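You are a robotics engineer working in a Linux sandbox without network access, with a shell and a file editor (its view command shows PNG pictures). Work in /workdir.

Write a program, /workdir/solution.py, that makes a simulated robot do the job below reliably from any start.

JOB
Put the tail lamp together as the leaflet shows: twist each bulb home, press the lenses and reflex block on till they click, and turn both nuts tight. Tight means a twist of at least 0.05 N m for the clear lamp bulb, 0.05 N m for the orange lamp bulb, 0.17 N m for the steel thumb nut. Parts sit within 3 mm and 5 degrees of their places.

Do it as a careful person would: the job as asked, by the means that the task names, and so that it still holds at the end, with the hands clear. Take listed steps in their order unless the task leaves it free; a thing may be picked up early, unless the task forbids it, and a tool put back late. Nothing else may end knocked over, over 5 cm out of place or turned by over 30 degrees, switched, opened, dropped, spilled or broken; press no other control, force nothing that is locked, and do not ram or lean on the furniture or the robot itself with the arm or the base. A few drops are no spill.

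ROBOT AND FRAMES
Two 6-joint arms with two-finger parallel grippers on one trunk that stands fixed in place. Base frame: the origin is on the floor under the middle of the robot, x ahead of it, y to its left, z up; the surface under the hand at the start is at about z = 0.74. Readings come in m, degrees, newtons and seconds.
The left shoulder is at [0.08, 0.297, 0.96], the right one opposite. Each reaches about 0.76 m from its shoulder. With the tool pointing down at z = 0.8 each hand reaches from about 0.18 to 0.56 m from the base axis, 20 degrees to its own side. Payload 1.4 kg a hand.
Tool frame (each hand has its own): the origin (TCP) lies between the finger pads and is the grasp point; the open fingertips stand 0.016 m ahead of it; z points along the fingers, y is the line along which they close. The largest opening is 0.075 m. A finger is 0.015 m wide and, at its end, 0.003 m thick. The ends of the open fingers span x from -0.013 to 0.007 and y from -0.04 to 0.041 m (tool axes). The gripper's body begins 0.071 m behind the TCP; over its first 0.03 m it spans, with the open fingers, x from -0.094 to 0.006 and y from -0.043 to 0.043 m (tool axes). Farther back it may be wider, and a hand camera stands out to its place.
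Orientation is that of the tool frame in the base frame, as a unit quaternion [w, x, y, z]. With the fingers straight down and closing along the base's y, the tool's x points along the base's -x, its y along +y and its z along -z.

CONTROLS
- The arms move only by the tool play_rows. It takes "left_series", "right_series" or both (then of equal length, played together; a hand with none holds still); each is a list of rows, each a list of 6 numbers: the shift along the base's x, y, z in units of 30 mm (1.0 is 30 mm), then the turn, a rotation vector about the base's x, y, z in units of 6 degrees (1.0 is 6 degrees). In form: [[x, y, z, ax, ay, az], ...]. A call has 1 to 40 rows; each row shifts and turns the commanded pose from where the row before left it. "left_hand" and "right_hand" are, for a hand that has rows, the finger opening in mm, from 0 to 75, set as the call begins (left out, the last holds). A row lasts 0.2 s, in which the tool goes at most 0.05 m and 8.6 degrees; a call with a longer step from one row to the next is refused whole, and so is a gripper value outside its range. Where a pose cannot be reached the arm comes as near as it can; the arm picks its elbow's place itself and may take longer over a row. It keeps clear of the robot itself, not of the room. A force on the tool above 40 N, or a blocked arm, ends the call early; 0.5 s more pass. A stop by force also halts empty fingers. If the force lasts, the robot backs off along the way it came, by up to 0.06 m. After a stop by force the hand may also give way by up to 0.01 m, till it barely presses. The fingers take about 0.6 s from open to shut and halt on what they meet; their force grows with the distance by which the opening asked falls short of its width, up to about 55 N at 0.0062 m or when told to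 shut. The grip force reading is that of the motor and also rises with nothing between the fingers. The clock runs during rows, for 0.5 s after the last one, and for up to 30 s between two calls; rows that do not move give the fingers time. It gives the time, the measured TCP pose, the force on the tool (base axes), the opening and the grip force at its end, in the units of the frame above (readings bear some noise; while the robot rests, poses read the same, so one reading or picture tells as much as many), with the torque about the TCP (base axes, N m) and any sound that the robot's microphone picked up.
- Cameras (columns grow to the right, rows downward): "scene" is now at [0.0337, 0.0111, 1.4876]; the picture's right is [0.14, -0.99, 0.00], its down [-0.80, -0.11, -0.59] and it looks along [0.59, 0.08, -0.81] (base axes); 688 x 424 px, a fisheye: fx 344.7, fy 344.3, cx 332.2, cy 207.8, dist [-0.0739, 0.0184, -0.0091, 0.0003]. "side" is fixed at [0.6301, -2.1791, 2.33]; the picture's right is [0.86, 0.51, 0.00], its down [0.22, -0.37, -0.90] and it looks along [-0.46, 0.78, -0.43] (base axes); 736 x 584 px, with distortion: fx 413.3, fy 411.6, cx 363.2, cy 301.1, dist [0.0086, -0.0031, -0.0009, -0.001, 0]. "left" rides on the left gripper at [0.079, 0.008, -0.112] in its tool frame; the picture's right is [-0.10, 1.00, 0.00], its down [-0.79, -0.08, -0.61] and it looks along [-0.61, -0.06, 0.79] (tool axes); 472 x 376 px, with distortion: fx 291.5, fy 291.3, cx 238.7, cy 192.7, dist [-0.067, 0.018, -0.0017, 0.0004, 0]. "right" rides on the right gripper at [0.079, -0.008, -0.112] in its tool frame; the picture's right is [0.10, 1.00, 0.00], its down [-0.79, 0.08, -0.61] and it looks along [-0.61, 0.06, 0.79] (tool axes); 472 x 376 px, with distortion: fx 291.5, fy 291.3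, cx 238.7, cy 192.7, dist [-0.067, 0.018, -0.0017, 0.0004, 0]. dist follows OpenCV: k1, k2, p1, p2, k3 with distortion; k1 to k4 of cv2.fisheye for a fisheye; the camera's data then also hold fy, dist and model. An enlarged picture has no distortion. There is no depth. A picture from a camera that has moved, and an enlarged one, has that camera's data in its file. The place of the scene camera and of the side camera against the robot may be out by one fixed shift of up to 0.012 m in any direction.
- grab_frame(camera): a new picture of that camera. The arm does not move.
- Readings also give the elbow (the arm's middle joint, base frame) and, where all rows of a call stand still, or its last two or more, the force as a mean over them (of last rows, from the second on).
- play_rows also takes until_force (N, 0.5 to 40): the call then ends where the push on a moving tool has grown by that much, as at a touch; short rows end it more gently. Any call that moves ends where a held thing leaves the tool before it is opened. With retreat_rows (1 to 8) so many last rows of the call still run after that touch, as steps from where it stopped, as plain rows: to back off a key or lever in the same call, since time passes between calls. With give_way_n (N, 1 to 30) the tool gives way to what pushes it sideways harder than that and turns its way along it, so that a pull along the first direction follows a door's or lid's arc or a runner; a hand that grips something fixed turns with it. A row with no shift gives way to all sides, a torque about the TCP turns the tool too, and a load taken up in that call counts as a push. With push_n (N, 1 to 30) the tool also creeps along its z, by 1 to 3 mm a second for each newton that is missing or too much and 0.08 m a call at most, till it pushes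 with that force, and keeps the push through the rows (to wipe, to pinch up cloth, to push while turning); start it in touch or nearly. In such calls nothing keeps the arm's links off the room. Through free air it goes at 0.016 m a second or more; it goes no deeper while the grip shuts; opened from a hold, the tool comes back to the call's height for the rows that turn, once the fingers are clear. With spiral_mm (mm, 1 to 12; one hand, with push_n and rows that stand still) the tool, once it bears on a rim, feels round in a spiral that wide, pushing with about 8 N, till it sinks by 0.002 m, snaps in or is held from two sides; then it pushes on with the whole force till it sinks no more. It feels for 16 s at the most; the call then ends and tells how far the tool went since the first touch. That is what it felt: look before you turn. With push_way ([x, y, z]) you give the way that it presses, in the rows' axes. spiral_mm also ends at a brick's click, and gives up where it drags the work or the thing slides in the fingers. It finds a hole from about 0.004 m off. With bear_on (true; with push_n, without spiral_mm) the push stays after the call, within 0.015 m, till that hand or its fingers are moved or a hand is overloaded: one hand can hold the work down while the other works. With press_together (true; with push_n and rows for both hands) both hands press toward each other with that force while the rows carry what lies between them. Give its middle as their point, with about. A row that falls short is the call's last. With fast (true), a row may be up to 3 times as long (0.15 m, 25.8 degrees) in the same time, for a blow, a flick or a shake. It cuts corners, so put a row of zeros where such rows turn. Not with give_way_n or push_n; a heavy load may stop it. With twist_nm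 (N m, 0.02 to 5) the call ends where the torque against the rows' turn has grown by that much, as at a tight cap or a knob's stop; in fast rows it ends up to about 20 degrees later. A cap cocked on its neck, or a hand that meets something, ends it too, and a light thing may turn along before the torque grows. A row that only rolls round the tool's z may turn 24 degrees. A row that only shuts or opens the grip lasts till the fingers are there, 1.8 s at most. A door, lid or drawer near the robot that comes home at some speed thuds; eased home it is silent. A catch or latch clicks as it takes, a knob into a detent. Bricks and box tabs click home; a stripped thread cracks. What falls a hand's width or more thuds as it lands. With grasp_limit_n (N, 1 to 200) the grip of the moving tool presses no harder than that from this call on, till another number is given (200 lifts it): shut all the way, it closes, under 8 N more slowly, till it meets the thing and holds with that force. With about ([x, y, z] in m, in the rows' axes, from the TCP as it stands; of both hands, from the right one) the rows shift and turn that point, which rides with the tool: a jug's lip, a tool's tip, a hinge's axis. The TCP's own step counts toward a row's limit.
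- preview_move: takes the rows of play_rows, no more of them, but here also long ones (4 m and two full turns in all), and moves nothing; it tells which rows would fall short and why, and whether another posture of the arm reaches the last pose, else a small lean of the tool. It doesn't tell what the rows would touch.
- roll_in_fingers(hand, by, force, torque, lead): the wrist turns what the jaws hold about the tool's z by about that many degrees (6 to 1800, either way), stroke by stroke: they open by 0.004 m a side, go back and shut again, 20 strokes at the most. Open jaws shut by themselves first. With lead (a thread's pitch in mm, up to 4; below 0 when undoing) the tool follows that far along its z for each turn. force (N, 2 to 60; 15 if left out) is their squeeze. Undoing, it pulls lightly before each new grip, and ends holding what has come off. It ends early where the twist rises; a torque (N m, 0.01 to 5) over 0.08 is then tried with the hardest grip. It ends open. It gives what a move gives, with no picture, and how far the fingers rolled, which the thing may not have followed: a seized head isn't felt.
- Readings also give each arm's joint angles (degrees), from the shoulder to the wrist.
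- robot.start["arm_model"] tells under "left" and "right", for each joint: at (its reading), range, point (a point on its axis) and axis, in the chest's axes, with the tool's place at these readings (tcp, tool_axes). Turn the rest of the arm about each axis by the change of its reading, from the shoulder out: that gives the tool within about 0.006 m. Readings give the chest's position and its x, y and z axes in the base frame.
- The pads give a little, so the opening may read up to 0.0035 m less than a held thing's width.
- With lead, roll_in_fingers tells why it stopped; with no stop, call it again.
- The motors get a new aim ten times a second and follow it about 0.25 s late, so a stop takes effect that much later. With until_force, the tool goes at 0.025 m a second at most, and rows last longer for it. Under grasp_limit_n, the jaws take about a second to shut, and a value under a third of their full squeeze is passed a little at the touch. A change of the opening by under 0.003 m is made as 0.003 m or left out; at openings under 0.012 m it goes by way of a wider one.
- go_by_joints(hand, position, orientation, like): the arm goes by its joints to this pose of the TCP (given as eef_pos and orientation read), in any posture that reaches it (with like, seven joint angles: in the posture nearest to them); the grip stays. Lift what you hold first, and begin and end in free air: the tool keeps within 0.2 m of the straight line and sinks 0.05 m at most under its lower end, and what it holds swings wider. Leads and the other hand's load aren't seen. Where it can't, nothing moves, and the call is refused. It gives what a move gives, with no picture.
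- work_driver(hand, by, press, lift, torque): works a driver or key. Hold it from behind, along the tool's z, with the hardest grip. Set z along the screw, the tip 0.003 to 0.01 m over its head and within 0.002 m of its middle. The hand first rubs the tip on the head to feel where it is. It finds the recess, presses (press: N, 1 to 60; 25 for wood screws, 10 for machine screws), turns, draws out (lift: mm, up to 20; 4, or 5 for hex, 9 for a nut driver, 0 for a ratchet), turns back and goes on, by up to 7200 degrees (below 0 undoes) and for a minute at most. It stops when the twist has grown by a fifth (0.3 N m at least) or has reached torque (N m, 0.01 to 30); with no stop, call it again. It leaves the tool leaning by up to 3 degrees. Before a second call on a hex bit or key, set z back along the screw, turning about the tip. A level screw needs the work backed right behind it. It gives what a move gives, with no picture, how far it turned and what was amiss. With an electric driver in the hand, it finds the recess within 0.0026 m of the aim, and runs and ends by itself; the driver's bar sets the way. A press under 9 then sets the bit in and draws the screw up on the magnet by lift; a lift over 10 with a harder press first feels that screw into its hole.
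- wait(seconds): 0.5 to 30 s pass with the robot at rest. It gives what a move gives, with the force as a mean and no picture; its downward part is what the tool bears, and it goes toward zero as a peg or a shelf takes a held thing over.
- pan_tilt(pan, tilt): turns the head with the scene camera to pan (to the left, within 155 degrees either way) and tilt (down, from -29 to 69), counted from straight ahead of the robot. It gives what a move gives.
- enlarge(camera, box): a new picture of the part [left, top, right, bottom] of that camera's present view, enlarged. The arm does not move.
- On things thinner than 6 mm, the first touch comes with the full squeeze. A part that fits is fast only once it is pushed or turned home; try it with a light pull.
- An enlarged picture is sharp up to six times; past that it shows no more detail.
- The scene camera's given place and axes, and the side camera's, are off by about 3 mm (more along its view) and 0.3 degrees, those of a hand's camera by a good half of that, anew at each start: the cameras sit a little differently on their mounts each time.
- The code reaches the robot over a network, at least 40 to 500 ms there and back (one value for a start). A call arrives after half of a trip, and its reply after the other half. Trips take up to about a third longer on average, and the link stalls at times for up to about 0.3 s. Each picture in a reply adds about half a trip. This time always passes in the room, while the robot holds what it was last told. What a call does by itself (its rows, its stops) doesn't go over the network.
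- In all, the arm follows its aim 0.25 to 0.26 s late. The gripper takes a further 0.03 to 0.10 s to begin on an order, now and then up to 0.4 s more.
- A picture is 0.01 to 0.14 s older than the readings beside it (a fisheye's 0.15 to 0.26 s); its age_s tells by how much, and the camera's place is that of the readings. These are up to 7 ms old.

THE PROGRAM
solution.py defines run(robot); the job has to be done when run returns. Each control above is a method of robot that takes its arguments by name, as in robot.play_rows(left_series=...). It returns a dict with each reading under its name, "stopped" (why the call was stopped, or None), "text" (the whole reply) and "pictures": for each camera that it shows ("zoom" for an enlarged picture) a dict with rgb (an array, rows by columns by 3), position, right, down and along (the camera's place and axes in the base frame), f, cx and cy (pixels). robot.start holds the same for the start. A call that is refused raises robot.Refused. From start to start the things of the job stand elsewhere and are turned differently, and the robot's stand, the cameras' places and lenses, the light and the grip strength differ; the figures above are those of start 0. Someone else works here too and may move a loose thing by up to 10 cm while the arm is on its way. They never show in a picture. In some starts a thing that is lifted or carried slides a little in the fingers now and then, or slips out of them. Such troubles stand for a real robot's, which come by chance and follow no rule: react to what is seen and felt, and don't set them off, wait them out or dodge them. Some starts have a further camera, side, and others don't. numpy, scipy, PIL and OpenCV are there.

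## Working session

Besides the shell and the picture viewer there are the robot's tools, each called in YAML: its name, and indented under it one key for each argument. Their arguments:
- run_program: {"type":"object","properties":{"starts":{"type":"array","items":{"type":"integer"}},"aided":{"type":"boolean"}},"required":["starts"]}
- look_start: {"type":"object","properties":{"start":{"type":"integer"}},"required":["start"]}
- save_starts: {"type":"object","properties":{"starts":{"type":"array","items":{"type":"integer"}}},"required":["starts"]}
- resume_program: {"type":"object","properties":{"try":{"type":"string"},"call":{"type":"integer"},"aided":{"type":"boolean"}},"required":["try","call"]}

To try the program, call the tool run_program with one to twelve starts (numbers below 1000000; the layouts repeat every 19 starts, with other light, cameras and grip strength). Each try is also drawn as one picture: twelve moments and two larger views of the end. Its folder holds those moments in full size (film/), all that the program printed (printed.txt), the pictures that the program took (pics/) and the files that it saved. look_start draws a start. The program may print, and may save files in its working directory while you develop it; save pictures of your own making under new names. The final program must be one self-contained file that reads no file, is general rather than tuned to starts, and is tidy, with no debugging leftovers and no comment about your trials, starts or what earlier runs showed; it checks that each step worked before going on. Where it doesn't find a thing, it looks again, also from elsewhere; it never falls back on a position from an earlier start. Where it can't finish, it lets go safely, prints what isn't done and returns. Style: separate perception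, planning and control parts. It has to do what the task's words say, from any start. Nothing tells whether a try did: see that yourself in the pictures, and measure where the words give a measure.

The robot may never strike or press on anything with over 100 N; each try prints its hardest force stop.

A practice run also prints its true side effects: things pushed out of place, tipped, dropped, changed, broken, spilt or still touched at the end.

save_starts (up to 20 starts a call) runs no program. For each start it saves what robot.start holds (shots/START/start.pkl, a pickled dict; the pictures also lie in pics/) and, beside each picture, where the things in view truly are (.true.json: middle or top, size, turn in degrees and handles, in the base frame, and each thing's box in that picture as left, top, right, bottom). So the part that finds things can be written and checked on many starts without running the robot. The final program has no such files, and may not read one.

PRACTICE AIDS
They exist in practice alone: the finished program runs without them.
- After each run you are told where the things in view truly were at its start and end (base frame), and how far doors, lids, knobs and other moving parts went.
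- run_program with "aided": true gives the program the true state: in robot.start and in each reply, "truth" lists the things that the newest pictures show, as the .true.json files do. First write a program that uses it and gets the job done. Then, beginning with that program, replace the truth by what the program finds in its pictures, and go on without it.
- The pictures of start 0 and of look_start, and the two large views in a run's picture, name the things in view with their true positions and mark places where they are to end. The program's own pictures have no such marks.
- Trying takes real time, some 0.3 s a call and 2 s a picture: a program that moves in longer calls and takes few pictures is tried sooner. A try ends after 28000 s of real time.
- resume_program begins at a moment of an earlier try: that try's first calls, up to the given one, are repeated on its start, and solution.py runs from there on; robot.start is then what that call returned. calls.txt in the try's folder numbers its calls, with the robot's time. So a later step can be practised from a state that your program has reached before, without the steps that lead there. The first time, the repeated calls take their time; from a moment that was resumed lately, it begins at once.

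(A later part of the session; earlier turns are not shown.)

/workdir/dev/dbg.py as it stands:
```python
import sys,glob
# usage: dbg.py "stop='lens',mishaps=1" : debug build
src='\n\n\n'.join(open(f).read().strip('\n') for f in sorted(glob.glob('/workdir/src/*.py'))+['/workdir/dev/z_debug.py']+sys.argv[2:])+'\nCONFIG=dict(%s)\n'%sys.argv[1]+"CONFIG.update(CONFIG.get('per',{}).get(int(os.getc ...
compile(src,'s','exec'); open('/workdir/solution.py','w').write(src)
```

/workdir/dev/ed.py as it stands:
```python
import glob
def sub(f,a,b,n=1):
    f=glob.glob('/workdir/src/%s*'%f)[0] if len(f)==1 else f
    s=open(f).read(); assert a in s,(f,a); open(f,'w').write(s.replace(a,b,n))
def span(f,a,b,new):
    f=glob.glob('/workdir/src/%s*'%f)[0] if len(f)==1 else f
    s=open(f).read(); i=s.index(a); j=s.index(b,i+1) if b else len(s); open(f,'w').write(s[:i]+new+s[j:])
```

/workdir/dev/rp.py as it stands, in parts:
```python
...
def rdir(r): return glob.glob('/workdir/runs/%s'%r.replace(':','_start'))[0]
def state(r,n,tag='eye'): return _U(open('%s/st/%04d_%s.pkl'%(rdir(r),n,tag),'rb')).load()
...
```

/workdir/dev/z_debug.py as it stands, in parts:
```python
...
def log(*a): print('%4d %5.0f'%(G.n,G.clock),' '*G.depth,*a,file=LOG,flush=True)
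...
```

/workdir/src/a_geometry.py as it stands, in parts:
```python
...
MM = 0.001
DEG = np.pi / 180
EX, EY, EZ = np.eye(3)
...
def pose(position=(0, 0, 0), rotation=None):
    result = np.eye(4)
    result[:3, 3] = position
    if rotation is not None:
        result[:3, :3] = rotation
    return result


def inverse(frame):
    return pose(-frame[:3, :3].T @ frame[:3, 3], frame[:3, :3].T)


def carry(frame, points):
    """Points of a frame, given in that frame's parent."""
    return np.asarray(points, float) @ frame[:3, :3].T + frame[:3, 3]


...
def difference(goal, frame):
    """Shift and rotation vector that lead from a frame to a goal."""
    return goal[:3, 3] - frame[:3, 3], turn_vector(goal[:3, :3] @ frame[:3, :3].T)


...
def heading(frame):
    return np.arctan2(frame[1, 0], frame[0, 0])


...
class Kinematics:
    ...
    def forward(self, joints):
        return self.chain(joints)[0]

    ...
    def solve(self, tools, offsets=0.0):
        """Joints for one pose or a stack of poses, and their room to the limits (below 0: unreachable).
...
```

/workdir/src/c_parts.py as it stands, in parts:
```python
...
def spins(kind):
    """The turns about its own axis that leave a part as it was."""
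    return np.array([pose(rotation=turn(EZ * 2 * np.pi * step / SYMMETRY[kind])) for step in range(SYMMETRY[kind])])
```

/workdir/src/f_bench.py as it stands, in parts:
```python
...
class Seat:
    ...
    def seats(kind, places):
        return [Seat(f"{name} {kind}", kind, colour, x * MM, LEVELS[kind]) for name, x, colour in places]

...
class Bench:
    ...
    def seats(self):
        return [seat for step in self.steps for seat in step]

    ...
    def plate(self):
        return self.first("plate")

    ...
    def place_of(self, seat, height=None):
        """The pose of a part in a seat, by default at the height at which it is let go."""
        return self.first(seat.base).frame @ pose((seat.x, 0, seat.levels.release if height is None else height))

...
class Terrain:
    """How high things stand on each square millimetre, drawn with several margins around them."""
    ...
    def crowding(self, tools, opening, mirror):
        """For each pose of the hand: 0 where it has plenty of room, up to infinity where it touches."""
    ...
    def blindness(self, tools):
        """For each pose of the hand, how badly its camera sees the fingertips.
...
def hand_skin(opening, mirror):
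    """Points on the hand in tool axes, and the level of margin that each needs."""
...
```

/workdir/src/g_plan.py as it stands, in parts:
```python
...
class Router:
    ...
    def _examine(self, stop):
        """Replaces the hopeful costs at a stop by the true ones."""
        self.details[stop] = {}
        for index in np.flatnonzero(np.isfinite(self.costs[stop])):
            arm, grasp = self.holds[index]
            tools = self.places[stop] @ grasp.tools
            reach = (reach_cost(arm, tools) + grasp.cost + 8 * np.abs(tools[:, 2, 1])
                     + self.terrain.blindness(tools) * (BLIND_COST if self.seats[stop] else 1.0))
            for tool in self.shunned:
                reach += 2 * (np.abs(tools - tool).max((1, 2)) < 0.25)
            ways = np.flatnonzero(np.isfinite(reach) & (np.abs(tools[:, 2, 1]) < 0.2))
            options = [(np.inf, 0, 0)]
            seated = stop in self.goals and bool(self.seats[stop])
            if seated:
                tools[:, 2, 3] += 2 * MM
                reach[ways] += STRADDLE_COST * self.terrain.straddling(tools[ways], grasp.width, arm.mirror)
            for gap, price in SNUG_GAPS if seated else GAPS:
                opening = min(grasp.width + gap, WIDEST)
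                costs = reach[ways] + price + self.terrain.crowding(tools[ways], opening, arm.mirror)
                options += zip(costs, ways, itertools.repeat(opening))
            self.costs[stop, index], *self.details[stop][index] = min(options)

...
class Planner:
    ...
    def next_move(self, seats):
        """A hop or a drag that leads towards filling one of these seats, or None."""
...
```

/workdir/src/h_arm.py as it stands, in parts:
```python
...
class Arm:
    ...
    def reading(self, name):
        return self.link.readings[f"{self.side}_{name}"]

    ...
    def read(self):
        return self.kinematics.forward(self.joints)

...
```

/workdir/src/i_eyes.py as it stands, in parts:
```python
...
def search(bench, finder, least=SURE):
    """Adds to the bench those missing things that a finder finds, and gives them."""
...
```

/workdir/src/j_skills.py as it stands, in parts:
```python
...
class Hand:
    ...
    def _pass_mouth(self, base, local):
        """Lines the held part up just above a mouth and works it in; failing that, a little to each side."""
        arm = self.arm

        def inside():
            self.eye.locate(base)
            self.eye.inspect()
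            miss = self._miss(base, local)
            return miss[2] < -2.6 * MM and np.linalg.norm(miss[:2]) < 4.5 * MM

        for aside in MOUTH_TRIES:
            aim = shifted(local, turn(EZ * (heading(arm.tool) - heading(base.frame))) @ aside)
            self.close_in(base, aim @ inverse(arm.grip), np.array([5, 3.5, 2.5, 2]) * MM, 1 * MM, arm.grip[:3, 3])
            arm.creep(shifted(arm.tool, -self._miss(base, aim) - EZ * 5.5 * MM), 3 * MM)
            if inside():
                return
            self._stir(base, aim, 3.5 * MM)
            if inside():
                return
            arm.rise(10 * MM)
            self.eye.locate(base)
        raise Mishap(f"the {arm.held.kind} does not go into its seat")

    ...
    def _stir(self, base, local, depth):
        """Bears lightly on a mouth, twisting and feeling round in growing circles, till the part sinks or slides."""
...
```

View /workdir/view/a.png

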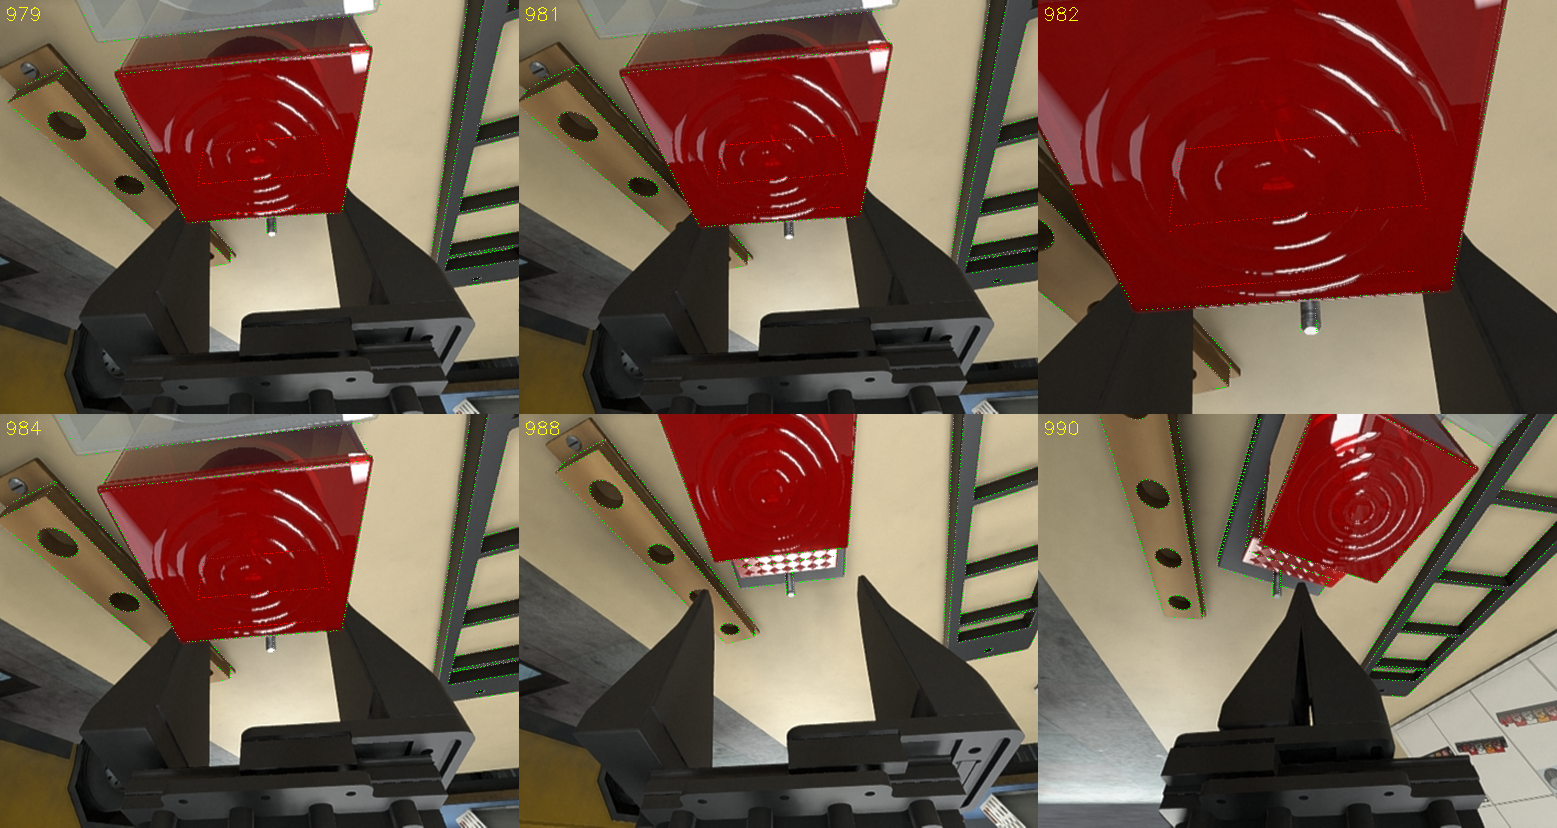

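```bash
cd /workdir && grep -n "BOSS_TOP\|PLATE_TOP\|BLOCK_BAY" src/c_parts.py | head -12; W=200 dev/lg 063:800100 700 856 'PICK|MISHAP' | tail; cat > dev/t.py <<'EOF'
exec(open('/workdir/dev/rp.py').read())
np.set_printoptions(precision=2,suppress=True,linewidth=160)
r='063:800100'
for n in (855,882,918,1143,1167):
    f=state(r,n,'state'); f=f[0] if isinstance(f,tuple) else f
    b=f.bench; arm=next(a for a in f.arms if a.held); seat=[s for s in b.seats if s.kind=='block'][0]
    print(n,arm.side,'plate',b.plate.position,heading(b.plate.frame)/DEG,'seat',b.place_of(seat)[:3,3],'haz',b.hazards)
    terrain=Terrain(b,[arm.held]); frames=(b.place_of(seat)@spins('block')); tools=frames@inverse(arm.grip)
    q,room=arm.solve(tools); raised=tools.copy(); raised[:,2,3]+=.07; q2,room2=arm.solve(raised)
    for i in range(len(tools)):
        print('  q',q[i]/DEG,room[i]/DEG,'raised',q2[i]/DEG,room2[i]/DEG,'blind',terrain.blindness(tools[i:i+1]),[terrain.crowding(pose(EZ*l)@tools[i:i+1],arm.opening+3.2*MM,arm.mirror) for l in (2*MM,8*MM)])
EOF
python dev/t.py; grep -n "class Kinematics" -A75 src/a_geometry.py
```

```text
3:BLOCK_BAY = 127.0
5:PLATE_TOP, BOSS_TOP, SOCKET_TOP, STUD_TOP = 11.6, 16.8, 32.1, 37.0
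21:    shape.block(0, 183.0, 38.75, 4.0, PLATE_TOP, fillet=1.0, foot=0.2)
23:    shape.solids = [Solid(box_corners((-183, 183), (-38.75, 38.75), (0, PLATE_TOP)))]
25:        shape.block(x, 26.1, 26.1, PLATE_TOP, BOSS_TOP, fillet=1.0, foot=1.0)
26:        shape.lathe(x, [(10.1, BOSS_TOP), (10.1, SOCKET_TOP)], weight=0.4)
29:    shape.block(BLOCK_BAY, 9.15, 26.1, PLATE_TOP, BOSS_TOP, fillet=1.0, foot=1.0)
31:        shape.lathe(x, [(2.4, PLATE_TOP), (2.4, STUD_TOP)], weight=0.5)
39:    windows = [(x, 29.9) for x in BAYS] + [(BLOCK_BAY, 12.9)]
729 PICK right red lens [797.2 -158.1 768.9] lean 65 > 65 [320. 100.] cost 16.4 q [11.5 75.3 51.3 -10.4 0.8 -0.]
751 PICK left red lens [326.1 96.4 768.9] lean 10 > 10 TAIL lens cost 4.8 q [-38.1 24.9 121.6 23.9 1.3 -8.3]
806 PICK right red block [722.5 -390.8 753.] lean 50 > 50 [560. -180.] cost 15.6 q [-2.1 73. 51. 14. -28.1 31.7]
833 PICK right red block [551.3 -178.5 753.] lean 35 > 35 reflex block cost 8.3 q [20.7 47.2 93.4 16.7 -25.7 44.4]
835 MISHAP the block may have been moved
842 PICK right red block [551.1 -178.8 753.] lean 35 > 35 reflex block cost 10.3 q [20.7 47.1 93.6 16.6 -25.6 44.3]
855 MISHAP the block cannot be brought to its place with this grip
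855 right plate [0.43 0.13 0.74] -60.135854849568375 seat [0.49 0.02 0.75] haz []
  q [ 30.8   71.47  41.12  68.29  35.79 -89.19] 3.6813640285009606 raised [ 30.7   72.37  23.39  85.2   35.79 -89.3 ] -5.187244699369019 blind [0.] [array([2.2]), array([2.2])]
  q [ 44.65  85.12  13.76  92.27 -32.83 107.35] -18.889712662093526 raised [ 44.52  77.76  13.76  99.54 -32.85 107.2 ] -25.650253260767588 blind [1.] [array([inf]), array([inf])]
882 right plate [0.43 0.13 0.74] -60.136236262204356 seat [0.49 0.02 0.75] haz []
  q [ 30.69  71.92  40.55  68.24  35.84 -89.15] 3.3965578720321474 raised [ 30.61  72.96  22.52  85.3   35.84 -89.26] -5.619651570696828 blind [1.] [array([0.7]), array([0.7])]
  q [ 44.93  85.3   13.76  92.38 -32.83 107.84] -20.564823929992336 raised [ 44.81  77.98  13.76  99.62 -32.85 107.69] -27.138277949354144 blind [3.53] [array([inf]), array([inf])]
918 right plate [0.43 0.13 0.74] -60.259745971896024 seat [0.49 0.02 0.75] haz []
  q [ 44.79  85.21  13.76  92.43 -32.86 107.78] -20.1071501617238 raised [ 44.66  77.88  13.76  99.68 -32.89 107.64] -26.752165033329174 blind [1.55] [array([inf]), array([inf])]
  q [ 30.96  71.54  41.13  67.82  35.85 -88.71] 3.685039615404582 raised [ 30.87  72.21  23.82  84.51  35.85 -88.82] -4.9690510345221774 blind [0.] [array([2.2]), array([2.2])]
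1143 left plate [0.43 0.13 0.74] -60.430590300237846 seat [0.49 0.02 0.75] haz []
  q [ -30.13   51.89   78.5    48.96   -2.6  -147.19] -31.32610179335719 raised [ -30.12   45.92   72.48   60.94   -2.6  -147.18] -31.317148606053834 blind [0.] [array([inf]), array([inf])]
  q [-36.45  84.65  13.76  83.31   2.3   26.5 ] -17.536546115852655 raised [-36.43  77.25  13.76  90.7    2.31  26.51] -24.12469548779386 blind [1.] [array([0.7]), array([0.])]
1167 right plate [0.43 0.13 0.74] -60.14149321473726 seat [0.49 0.02 0.75] haz []
  q [ 48.35  86.92  13.76  86.64 -17.37 -70.54] -21.13276650141473 raised [ 48.21  79.56  13.76  93.95 -17.39 -70.69] -26.631375860115114 blind [0.] [array([inf]), array([inf])]
  q [27.45 74.16 39.89 68.46 20.03 87.49] 3.066277820150936 raised [27.37 73.06 26.14 83.34 20.03 87.4 ] -3.8075170303640706 blind [1.] [array([0.]), array([0.])]
95:class Kinematics:
96-    """Closed-form model of an arm. Joints: yaw, shoulder, elbow, pitch, swing, roll."""
97-
98-    OUTSET, UPPER, FORE, WRIST = 0.02, 0.264, 0.25225, 0.074
99-    FORE_BEND = -13.76 * DEG
100-    TOOL = np.array([0.044, 0.0, 0.1663])
101-    LOW = np.array([-140.0, -86, 12, -87, -86, -116]) * DEG
102-    HIGH = np.array([140.0, 116, 172, 87, 86, 116]) * DEG
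103-
104-    def __init__(self, side):
105-        self.mirror = 1.0 if side == "left" else -1.0
106-        self.root = np.array([0.06, 0.3 * self.mirror, 0.96])
107-
108-    def within_limits(self, joints, margin):
109-        return np.clip(joints, self.LOW + margin, self.HIGH - margin)
110-
111-    def chain(self, joints):
112-        """Tool pose, and a point and the axis of each joint."""
113-        yaw, shoulder, elbow, pitch, swing, roll = joints
114-        out = np.array([np.cos(yaw), np.sin(yaw), 0.0])
115-        across = np.array([-out[1], out[0], 0.0])
116-
117-        def ray(angle):
118-            return np.sin(angle) * out + np.cos(angle) * EZ
119-
120-        lead = ray(shoulder + elbow + pitch)
121-        hinge = ray(shoulder + elbow + pitch + np.pi / 2)
122-        points = np.cumsum([self.root, self.OUTSET * out, self.UPPER * ray(shoulder),
123-                            self.FORE * ray(shoulder + elbow + self.FORE_BEND),
124-                            self.WRIST * lead, np.zeros(3)], axis=0)
125-        z = np.cos(swing) * lead + np.sin(swing) * across
126-        level = np.cos(swing) * across - np.sin(swing) * lead
127-        rotation = np.stack([np.cos(roll) * hinge + np.sin(roll) * level,
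128-                             np.cos(roll) * level - np.sin(roll) * hinge, z], axis=1)
129-        axes = np.array([EZ, across, across, across, -hinge, z])
130-        return pose(points[5] + rotation @ self.TOOL, rotation), points, axes
131-
132-    def forward(self, joints):
133-        return self.chain(joints)[0]
134-
135-    def jacobian(self, joints):
136-        tool, points, axes = self.chain(joints)
137-        return np.hstack([np.cross(axes, tool[:3, 3] - points), axes]).T
138-
139-    def solve(self, tools, offsets=0.0):
140-        """Joints for one pose or a stack of poses, and their room to the limits (below 0: unreachable).
141-
142-        offsets tells by how much the joints stand beyond their readings."""
143-        rotation = tools[..., :3, :3]
144-        x, z = rotation[..., 0], rotation[..., 2]
145-        wrist = tools[..., :3, 3] - rotation @ self.TOOL - self.root
146-        yaw = np.arctan2(wrist[..., 1], wrist[..., 0])
147-        cos, sin = np.cos(yaw), np.sin(yaw)
148-        swing = np.arcsin(np.clip(z[..., 1] * cos - z[..., 0] * sin, -1, 1))
149-        lead = np.arctan2(z[..., 0] * cos + z[..., 1] * sin, z[..., 2]) % (2 * np.pi)
150-        hinge = np.stack([np.cos(lead) * cos, np.cos(lead) * sin, -np.sin(lead)], axis=-1)
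151-        roll = np.arctan2(-np.sum(rotation[..., 1] * hinge, -1), np.sum(x * hinge, -1))
152-        out = np.hypot(wrist[..., 0], wrist[..., 1]) - self.OUTSET - self.WRIST * np.sin(lead)
153-        up = wrist[..., 2] - self.WRIST * np.cos(lead)
154-        span = np.hypot(out, up)
155-        bend = np.arccos(np.clip((span ** 2 - self.UPPER ** 2 - self.FORE ** 2)
156-                                 / (2 * self.UPPER * self.FORE), -1, 1))
157-        shoulder = np.arctan2(out, up) - np.arctan2(self.FORE * np.sin(bend),
158-                                                    self.UPPER + self.FORE * np.cos(bend))
159-        elbow = bend - self.FORE_BEND
160-        joints = np.stack([yaw, shoulder, elbow, lead - shoulder - elbow, swing, roll], axis=-1)
161-        room = np.minimum(joints - offsets - self.LOW, self.HIGH - joints + offsets).min(axis=-1)
162-        stretch = np.minimum(self.UPPER + self.FORE - span, 0) * 10
163-        return joints, np.minimum(room, (bend - 20 * DEG) / 2 + stretch)
```

```bash
cd /workdir && cat > dev/t.py <<'EOF'
import glob,re,numpy as np
rows=[]
for d in sorted(glob.glob('/workdir/runs/0[4-6]*/log.txt')):
    L=open(d).read().splitlines(); cur=None
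    for l in L:
        if 'INSERT' in l: cur=dict(run=d.split('/')[-2],what=l.split()[-1],n=l.split()[0],ins=[],stir=0) if l.split()[-1] in('block','lens') else None
        elif cur is None: continue
        elif '_PASS_MOUTH' in l: cur['ins']=[]
        elif 'inspect' in l and 'T[' in l:
            m=re.search(r'sup ([\d.]+).*T\[(.*?)\] tilt (\d+) est\[(.*?)\]',l); cur['ins'].append((float(m[1]),np.fromstring(m[2],sep=' '),np.fromstring(m[4],sep=' ')))
        elif 'STIR' in l: cur['stir']+=1
        elif 'locate' in l and 'T[' in l:
            m=re.search(r' n(\d+) .*T\[(.*?)\] tilt (\d+) est\[(.*?)\]',l); cur['end']=(int(m[1]),np.fromstring(m[2],sep=' '),int(m[3]),np.fromstring(m[4],sep=' ')); rows.append(cur); cur=None
        elif 'MISHAP' in l: cur=None
for kind in('block','lens'):
    R=[r for r in rows if r['what']==kind and r['ins']]
    home=24.6 if kind=='block' else 40.5
    e=np.array([r['ins'][-1][2][2]-home for r in R]); t=np.array([r['ins'][-1][1][2]-home for r in R]); bl=np.array([r['ins'][-1][0]==0 for r in R])
    print(kind,len(R),'blind',bl.sum(),'est hist',np.histogram(e,np.arange(-2,4,.5))[0],'err',(e-t).mean(),(e-t).std(),'stirred',sum(r['stir']>0 for r in R))
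    for r,a,b,c in zip(R,e,t,bl):
        if b>3 or r['end'][2]>3 or (c and kind=='block'): print('  ',r['run'],r['n'],'est %.1f T %.1f blind %d stir %d'%(a,b,c,r['stir']),r['end'])
EOF
python dev/t.py
```

```text
block 111 blind 11 est hist [ 0  0  0  0  0  2 61 32  8  2  5] err -0.6882882882882886 0.5000430141387457 stirred 86
   040_start143 900 est 3.6 T 4.4 blind 1 stir 0 (29, array([1.338e+02, 1.000e-01, 2.800e+01]), 15, array([ 1.272e+02, -1.000e-01,  2.730e+01]))
   043_start143 915 est 2.4 T 3.4 blind 1 stir 0 (0, array([126.3,   0.9,  26. ]), 0, array([127. ,   0. ,  26.1]))
   045_start162 1077 est 3.1 T 4.4 blind 1 stir 1 (0, array([126.8,  -1.1,  26. ]), 0, array([127. ,  -0. ,  26.1]))
   047_start175 649 est 2.4 T 3.4 blind 0 stir 0 (84, array([126.9,   0.5,  26. ]), 0, array([127.6,  -0.4,  26. ]))
   047_start200 821 est 2.7 T 4.4 blind 1 stir 0 (28, array([126.5,   1.5,  26. ]), 0, array([ 1.27e+02, -1.00e-01,  2.58e+01]))
   049_start238 969 est 3.1 T 4.4 blind 1 stir 0 (0, array([126.5,  -0.7,  26. ]), 0, array([127. ,   0. ,  26.1]))
   050_start276 804 est 0.8 T 2.4 blind 1 stir 1 (0, array([127.3,  -1.2,  26. ]), 0, array([127. ,  -0. ,  26.1]))
   056_start300020 963 est 3.0 T 4.4 blind 1 stir 0 (30, array([127.3,   1.8,  26. ]), 0, array([1.27e+02, 1.00e-01, 2.57e+01]))
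   057_start200 809 est 2.9 T 4.4 blind 1 stir 0 (0, array([127. ,   0.5,  26. ]), 0, array([127. ,   0. ,  26.1]))
   059_start700008 1037 est 1.2 T 2.4 blind 1 stir 0 (0, array([126.7,  -0.5,  26. ]), 0, array([127. ,  -0. ,  26.1]))
   063_start800100 966 est 3.0 T 4.4 blind 1 stir 0 (0, array([134.,   0.,  28.]), 15, array([127. ,  -0. ,  26.1]))
   063_start800119 935 est 3.0 T 4.4 blind 1 stir 0 (29, array([127.3,   0.4,  26. ]), 0, array([1.27e+02, 1.00e-01, 2.59e+01]))
lens 444 blind 0 est hist [  0   0   0   0   1  25 197 150  44  23   4] err -0.5702702702702702 0.5632666298684401 stirred 294
   041_start112 668 est 3.2 T 3.5 blind 0 stir 0 (120, array([-112.1,    0.4,   42. ]), 0, array([-112.2,    0.3,   41.3]))
   045_start156 410 est 2.4 T 3.5 blind 0 stir 0 (135, array([15.3,  0.2, 42. ]), 0, array([16.9, -0. , 41.9]))
   045_start162 778 est 2.6 T 3.5 blind 0 stir 1 (128, array([-47.5,   1.1,  42. ]), 0, array([-47.8,   0.1,  41.5]))
   046_start163 558 est 2.7 T 3.5 blind 0 stir 0 (104, array([-112.2,    0.6,   42. ]), 0, array([-112.3,    0.2,   41.8]))
   046_start168 533 est 2.9 T 4.5 blind 0 stir 0 (134, array([16.3,  0.1, 42. ]), 0, array([16.7,  0. , 41.5]))
   047_start172 476 est 2.4 T 3.5 blind 0 stir 1 (83, array([-48.2,  -0.2,  42. ]), 0, array([-47.2,  -0.2,  41.8]))
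   047_start177 491 est 2.9 T 3.5 blind 0 stir 0 (139, array([80.4,  0.4, 42. ]), 0, array([80.1,  0. , 41.5]))
   047_start219 761 est 2.7 T 3.5 blind 0 stir 2 (121, array([-112.3,   -0.3,   42. ]), 0, array([-111.9,   -0.3,   40.1]))
   048_start222 588 est 2.3 T 3.5 blind 0 stir 0 (127, array([15.3, -0.9, 42. ]), 0, array([16.2, -0.1, 41.7]))
   048_start225 524 est 2.0 T 4.5 blind 0 stir 0 (133, array([16. , -0.4, 42. ]), 0, array([16. , -0. , 41.7]))
   048_start225 649 est 2.8 T 3.5 blind 0 stir 0 (130, array([-112.1,    1.1,   42. ]), 0, array([-112.1,   -0. ,   42. ]))
   048_start229 469 est 2.9 T 4.5 blind 0 stir 0 (148, array([16.3, -0.2, 42. ]), 0, array([15.7,  0.2, 41.9]))
   049_start234 374 est 2.6 T 3.5 blind 0 stir 0 (146, array([15.1,  0.1, 42. ]), 0, array([15.7,  0.3, 41.8]))
   049_start238 531 est 2.7 T 3.5 blind 0 stir 0 (138, array([15.8, -0.1, 42. ]), 0, array([16.2, -0.1, 41.8]))
   049_start239 618 est 3.0 T 3.5 blind 0 stir 0 (107, array([80. ,  0.8, 42. ]), 0, array([80. ,  0.2, 42.2]))
   056_start600008 599 est 2.4 T 3.5 blind 0 stir 0 (146, array([80.5,  0.8, 42. ]), 0, array([79.9, -0.1, 41.4]))
   057_start200 616 est 3.0 T 3.5 blind 0 stir 1 (136, array([-111.4,   -0.5,   42. ]), 0, array([-111.5,   -0.2,   41.4]))
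   059_start307 531 est 2.9 T 4.5 blind 0 stir 1 (83, array([-48.5,   0.3,  42. ]), 0, array([-47. ,   0.1,  41.6]))
   059_start307 645 est 3.0 T 3.5 blind 0 stir 0 (117, array([-112. ,   -0.6,   42. ]), 0, array([-111.9,    0.4,   42. ]))
   059_start700003 684 est 2.7 T 3.5 blind 0 stir 0 (134, array([-112.3,    1.4,   42. ]), 0, array([-112. ,    0.4,   42.6]))
   059_start700010 633 est 2.7 T 3.5 blind 0 stir 0 (117, array([-112.7,   -0.7,   42. ]), 0, array([-112.5,    0. ,   40.6]))
   059_start700018 415 est 2.3 T 3.5 blind 0 stir 0 (151, array([16. ,  0.6, 42. ]), 0, array([16.2, -0.3, 42. ]))
   060_start700018 656 est 2.0 T 3.5 blind 0 stir 0 (156, array([-112.1,    0.4,   42. ]), 0, array([-1.127e+02,  1.000e-01,  4.170e+01]))
   060_start700027 538 est 1.9 T 3.5 blind 0 stir 0 (152, array([17.4,  1.8, 43. ]), 3, array([17.6,  1.2, 42.7]))
   060_start700027 613 est 2.5 T 3.5 blind 0 stir 3 (133, array([-47.4,   0. ,  42. ]), 0, array([-47.5,  -0. ,  40.8]))
   063_start800036 511 est 2.8 T 4.5 blind 0 stir 0 (145, array([16. ,  0.4, 42. ]), 0, array([15.8, -0.1, 41.8]))
   063_start800061 548 est 2.6 T 3.5 blind 0 stir 2 (78, array([-48.3,  -0. ,  42. ]), 0, array([-47.2,  -0.3,  41.7]))
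   063_start800061 612 est 2.9 T 3.5 blind 0 stir 0 (136, array([80.4,  0.4, 42. ]), 0, array([80. , -0.2, 41.4]))
   063_start800119 479 est 2.0 T 3.5 blind 0 stir 0 (146, array([16.1, -0.1, 42. ]), 0, array([16. , -0.3, 41.7]))
   063_start800136 507 est 2.6 T 3.5 blind 0 stir 0 (87, array([-47.9,  -0.1,  42. ]), 0, array([-47.1,  -0.4,  41.9]))
   063_start800163 587 est 2.8 T 4.5 blind 0 stir 0 (135, array([16.3,  0.1, 42. ]), 0, array([16.4,  0.1, 41.4]))
```

```bash
cd /workdir && cat > dev/t.py <<'EOF'
exec(open('/workdir/dev/rp.py').read())
np.set_printoptions(precision=1,suppress=True,linewidth=160)
import re
for r,n0 in (('063:800100',966),('063:800119',935),('059:700008',1037),('057:200',809),('056:300020',963)):
    print(r)
    for l in open(rdir(r)+'/log.txt'):
        n=int(l.split()[0]) if l.split()[0].isdigit() else 0
        if n>n0 and 'CHECK_SEATED' in l: break
        if n>n0+6 and 'locate' in l:
            try: f,e,a,k=state(r,n-1)
            except Exception as x: print(x); break
            arm=e.arm; b=f.bench; P=inverse(b.plate.frame)
            tool=P@arm.tool; foot=tool@arm.grip
            miss=P[:3,:3]@difference(arm.read,arm.kinematics.forward(arm.aim))[0]
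            skin=carry(tool,hand_skin(arm.opening,arm.mirror)[0])/MM
            lo=np.array([80-28.8,-28.8,0]);hi=np.array([80+28.8,28.8,11.6+57.8])
            d=np.linalg.norm(np.maximum(np.maximum(lo-skin,skin-hi),0),axis=1); i=d.argmin()
            print(' ',n,'foot',foot[:3,3]/MM-[127,0,11.6],'lag',miss/MM,'F',P[:3,:3]@arm.reading('ft_force'),'z',tool[:3,2]*57,'near',round(d[i],1),skin[i])
EOF
python dev/t.py; grep -n "FINGERS\b" -B22 -A12 src/c_parts.py | sed -n 1,70p
```

```text
063:800100
  973 foot [ 1.5  0.2 13. ] lag [-0.1 -1.1 -1.2] F [-2.8 -1.1  0.4] z [ 14.1  -0.3 -55.2] near 7.9 [116.6  29.   65.5]
  975 foot [ 1.7 -0.2 11.1] lag [ 1.5 -1.5  0.8] F [2.4 1.  0.5] z [ 14.4  -0.1 -55.2] near 6.6 [114.   28.4  73.5]
  977 foot [-1.2 -0.   5.6] lag [ 0.4 -1.4 -1.8] F [ 4.5  3.1 -0.6] z [ 14.2  -0.3 -55.2] near 2.4 [111.2  28.8  67.9]
  979 foot [-1.5 -1.   5.6] lag [-1.  -2.4 -3.9] F [-0.5 -0.1  0.4] z [ 13.9  -0.4 -55.3] near 2.5 [111.3  27.9  68. ]
  981 foot [0.6 1.  2.8] lag [-0.4 -1.4 -1.4] F [-2.2 -1.  -0.5] z [ 14.   -0.4 -55.3] near 4.7 [113.3  29.9  65.1]
  984 foot [1.9 0.1 2.9] lag [ 1.7 -0.3  3.8] F [7.9 5.3 1.1] z [ 14.3  -0.1 -55.2] near 5.8 [114.6 -28.4  65.5]
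063:800119
  942 foot [ 0.2 -0.2  2.9] lag [ 0.4 -1.4  2.3] F [-1.7  0.2  0.5] z [ 11.8  -0.8 -55.8] near 4.1 [112.9 -28.1  64.5]
  945 foot [ 0.9 -0.7  2.4] lag [ 0.9 -0.9  3.3] F [ 2.6  0.8 -0.1] z [ 12.2  -0.6 -55.7] near 4.2 [113.  -28.7  63.9]
059:700008
  1044 foot [-0.7 -1.   6.2] lag [-0.3 -2.4 -4. ] F [ 1.   0.4 -1.2] z [ 17.1   0.3 -54.4] near 2.6 [111.4  27.6  67.7]
  1046 foot [ 1.4  1.4 10.5] lag [ 0.9 -1.  -1.6] F [-2.3 -1.   0.1] z [ 17.5   0.6 -54.3] near 4.8 [113.1 -27.7  71.3]
  1048 foot [ 0.3 -0.7  9. ] lag [ 1.2 -1.7 -0.4] F [ 2.   1.2 -0.1] z [ 17.4   0.5 -54.3] near 3.4 [112.1 -29.7  69.9]
  1050 foot [-0.4  1.   0.3] lag [ 0.6 -0.7 -0.3] F [-2.  -1.8  0.1] z [ 17.7   0.7 -54.2] near 2.3 [111.1 -28.1  61. ]
057:200
  816 foot [-0.4 -1.  12.1] lag [-0.4 -1.4  0.8] F [-0.6  0.   1.4] z [ 14.2  -1.1 -55.2] near 4.3 [113.1 -29.1  65.2]
  818 foot [0.4 0.1 9.4] lag [-0.  -1.2  1. ] F [-1.6 -0.2 -0.4] z [ 14.3  -1.  -55.2] near 3.6 [111.7  29.5  71.3]
  820 foot [0.9 0.4 2.8] lag [ 0.8 -0.8  3.7] F [ 0.7 -0.4  2.4] z [ 14.5  -0.9 -55.1] near 2.6 [111.4 -27.6  65.5]
056:300020
  970 foot [-0.6 -0.9 12. ] lag [-1.6 -0.7 -1.2] F [-2.9 -1.1 -0.2] z [  8.9   3.2 -56.2] near 5.8 [114.6  26.9  65.7]
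  972 foot [2.3 1.  9.3] lag [ 0.7  0.1 -1. ] F [9.  4.3 0.1] z [  9.3   3.5 -56.1] near 7.1 [115.8 -30.1  69.5]
  974 foot [-1.6 -0.2  6.3] lag [-0.9 -0.1 -3. ] F [ 2.5  0.3 -0.9] z [  9.1   3.3 -56.2] near 2.9 [111.7  26.9  69.9]
  976 foot [-1.6 -0.7  7.2] lag [-2.4 -0.7 -3.5] F [-1.8 -0.9 -0.7] z [  9.1   3.  -56.2] near 3.2 [111.7  26.7  70.8]
  978 foot [1.2 0.2 2.9] lag [-1.3 -0.5 -0.8] F [-1.3 -1.2  0.9] z [  9.4   3.  -56.1] near 5.5 [114.3  27.6  66.4]
121-    cuts = [(14, -5.6, 3.1), (8, -11.1, 4.2), (0, -17.7, 5.6),
122-            (-10, -23.7, 7.3), (-22, -31.5, 12.1), (-37, -42.1, 18.5)]
123-    for side, pair in itertools.product((-1, 1), zip(cuts, cuts[1:])):
124-        shape.line(*[(x, side * 37.5, z) for z, x, _ in pair], -side * EY, EZ, trim=0.5)
125-        shape.line(*[(6.5, side * (37.5 + y), z) for z, _, y in pair], EX, EZ, trim=0.5)
126-    return shape
127-
128-
129-def palm_shape():
130-    return bare_shape(box_corners((-98, 7), (-46, 46), (-95, -60)), round_corners([(31, -95), (36, -200)], -44))
131-
132-
133-def boom_shape(mirror):
134-    """The hand's camera on its boom."""
135-    camera = carry(pose((87, 8 * mirror, -122), turn(-EY * 37.5 * DEG)), box_corners(*[(-12, 12)] * 3))
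136-    return bare_shape(box_corners((-20, 80), (8 * mirror - 7, 8 * mirror + 7), (-128, -116)), camera)
137-
138-
139-SHAPES = {"plate": plate_shape(), "rim": rim_shape(), "rack": rack_shape(), "reflector": reflector_shape(),
140-          "bulb": bulb_shape(), "nut": nut_shape(), "lens": box_shape(28.8, 28.8, 57.7),
141-          "block": box_shape(11.8, 28.8, 26.0)}
142-SYMMETRY = {"plate": 1, "rim": 1, "block": 2, "lens": 4, "reflector": 36, "bulb": 36, "nut": 36}
143:FINGERS = {side: finger_shape(side) for side in (-1, 1)}
144:OPEN_FINGERS = open_fingers_shape()
145-PALM = palm_shape()
146-CHEST = Thing("chest", bare_shape(box_corners((-200, 170), (-430, 430), (0, 130))), pose(EZ * TABLE))
147-CHEST_FRONT, CHEST_MARGIN = 0.172, np.array([15, 0, 15]) * MM
148-HAZARD = Thing("hazard", bare_shape(round_corners([(140, 0), (140, 60)])), np.eye(4))
149-PLATE_ROOM = Thing("room", bare_shape(box_corners((-198, 198), (-54, 54), (0, 1))), np.eye(4))
150-BOOMS = {mirror: boom_shape(mirror) for mirror in (-1, 1)}
151-
152-
153-def resting(shape, rotation, place=(0, 0)):
154-    """The pose of a shape so turned that lies on the table with its middle over a place."""
155-    middle, lowest = rotation @ shape.middle, (shape.corners @ rotation[2]).min()
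156-    return pose((place[0] - middle[0], place[1] - middle[1], TABLE - lowest), rotation)
```

```bash
cd /workdir && cat > dev/t.py <<'EOF'
exec(open('/workdir/dev/ed.py').read())
sub('j',"""        def inside():
""","""        def inside(depth):
""")
sub('j',"return miss[2] < -2.6 * MM and","return miss[2] < -depth and")
sub('j',"""            if inside():
                return
            self._stir(base, aim, 3.5 * MM)
            if inside():
""","""            if inside(3.5 * MM):
                return
            self._stir(base, aim, 3.5 * MM)
            if inside(2.6 * MM):
""")
sub('g',"""            ways = np.flatnonzero(np.isfinite(reach) & (np.abs(tools[:, 2, 1]) < 0.2))
            options = [(np.inf, 0, 0)]
            seated = stop in self.goals and bool(self.seats[stop])
""","""            seated = stop in self.goals and bool(self.seats[stop])
            ways = np.flatnonzero(np.isfinite(reach) & (np.abs(tools[:, 2, 1]) < (0.03 if seated else 0.2)))
            options = [(np.inf, 0, 0)]
""")
EOF
python dev/t.py; cat dev/lib.py | head -20; cat > dev/t.py <<'EOF'
exec(open('/workdir/dev/rp.py').read())
np.set_printoptions(precision=2,suppress=True,linewidth=160)
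for r,n in (('063:800100',867),('063:800100',1155),('063:800100',1180)):
    f=state(r,n,'state'); f=f[0] if isinstance(f,tuple) else f
    b=f.bench; seat=[s for s in b.seats if s.kind=='block'][0]; f.planner.shunned=[]; b.hazards=[]
    h=f.planner.next_move([seat]); t=h.place@h.leave
    print(n,h.arm.side,h.cost,h.seat and h.seat.name,h.place[:3,3],np.degrees(np.arccos(-t[2,2])))
EOF
python dev/t.py; cat dev/brief; sed -n 1,200p dev/z_debug.py | grep -n "CONFIG" 
```

```text
import os; os.environ['OMP_NUM_THREADS']='1'; os.environ['OPENBLAS_NUM_THREADS']='1'
import glob,pickle,time,sys,json
for f in sorted(glob.glob('/workdir/src/*.py')): exec(compile(open(f).read(),f,'exec'))
np.set_printoptions(precision=1,suppress=True,linewidth=200)
cv2.setNumThreads(1)
def cam_frame(p):
    U,_,V=np.linalg.svd(np.stack([p['right'],p['down'],p['along']],1)); return pose(p['position'],U@V)
def read_pose(r,s):
    w,x,y,z=r[s+'_orientation']; return pose(r[s+'_eef_pos'],Rotation.from_quat([x,y,z,w]).as_matrix())
SETS=[*range(19,37),56]
def load(s): return pickle.load(open(f'/workdir/data/s{s}.pkl','rb'))
def overlay(view,things,screens=(),k=1,colour=(0,255,0),im=None):
    if im is None: im=cv2.resize(np.ascontiguousarray(view.rgb[...,::-1]).astype(np.uint8),None,fx=k,fy=k,interpolation=cv2.INTER_CUBIC if k>1 else cv2.INTER_AREA)
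    o=Outline(view,things,screens)
    for p in (view.project(o.points)[0]+.5)*k-.5: cv2.circle(im,(int(round(p[0])),int(round(p[1]))),0 if k<2 else 1,colour,-1)
    return im
def grid(ims,cols):
    H=max(i.shape[0] for i in ims); W=max(i.shape[1] for i in ims); M=np.zeros((-(-len(ims)//cols)*H,cols*W,3),np.uint8)
    for k,i in enumerate(ims): M[k//cols*H:k//cols*H+i.shape[0],k%cols*W:k%cols*W+i.shape[1]]=i
    return M
867 right 14.140026946847852 None [0.28 0.06 0.74] 14.999999999999996
1155 left 11.163303118933715 reflex block [0.49 0.02 0.75] 10.000000000000012
1180 left 11.13436237488587 reflex block [0.49 0.02 0.75] 10.000000000000012
#!/bin/bash
# only the unusual events
/workdir/dev/sum.sh $1 | python -c "
import sys,re
for l in sys.stdin:
    if l.startswith(' ') :
        l='|'.join(p for p in l.split('|') if re.search(r'\*\*|F:|miss|drag|\(|s\.\.s|ss|tw.*tw|ppp',p))
    if l.strip(): print(l.strip()[:1500],end=' ' if not l.startswith('END') else '\n')
"
86:            if x.kind in CONFIG.get('skip',()) or x.name in CONFIG.get('skip',()): x.fast=True
87:    if not s.undone() or s.undone()[0].kind==CONFIG.get('stop') or time.time()-G.t0>CONFIG.get('real',4000) or os.path.exists('/workdir/STOP'): raise _Stop
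91:        if G.mis>=CONFIG.get('mishaps',99): raise _Stop
96:        d,n=CONFIG['resume']; G.n=n; G.fitter=_U(open('/workdir/runs/%s/st/%04d_state.pkl'%(d,n),'rb')).load()
```

```bash
cd /workdir && python dev/dbg.py "mishaps=20,real=14000" && df -h . | tail -1 && du -sh runs
```

```text
/dev/vda        252G   40G   42G  50% /
38G	runs
```

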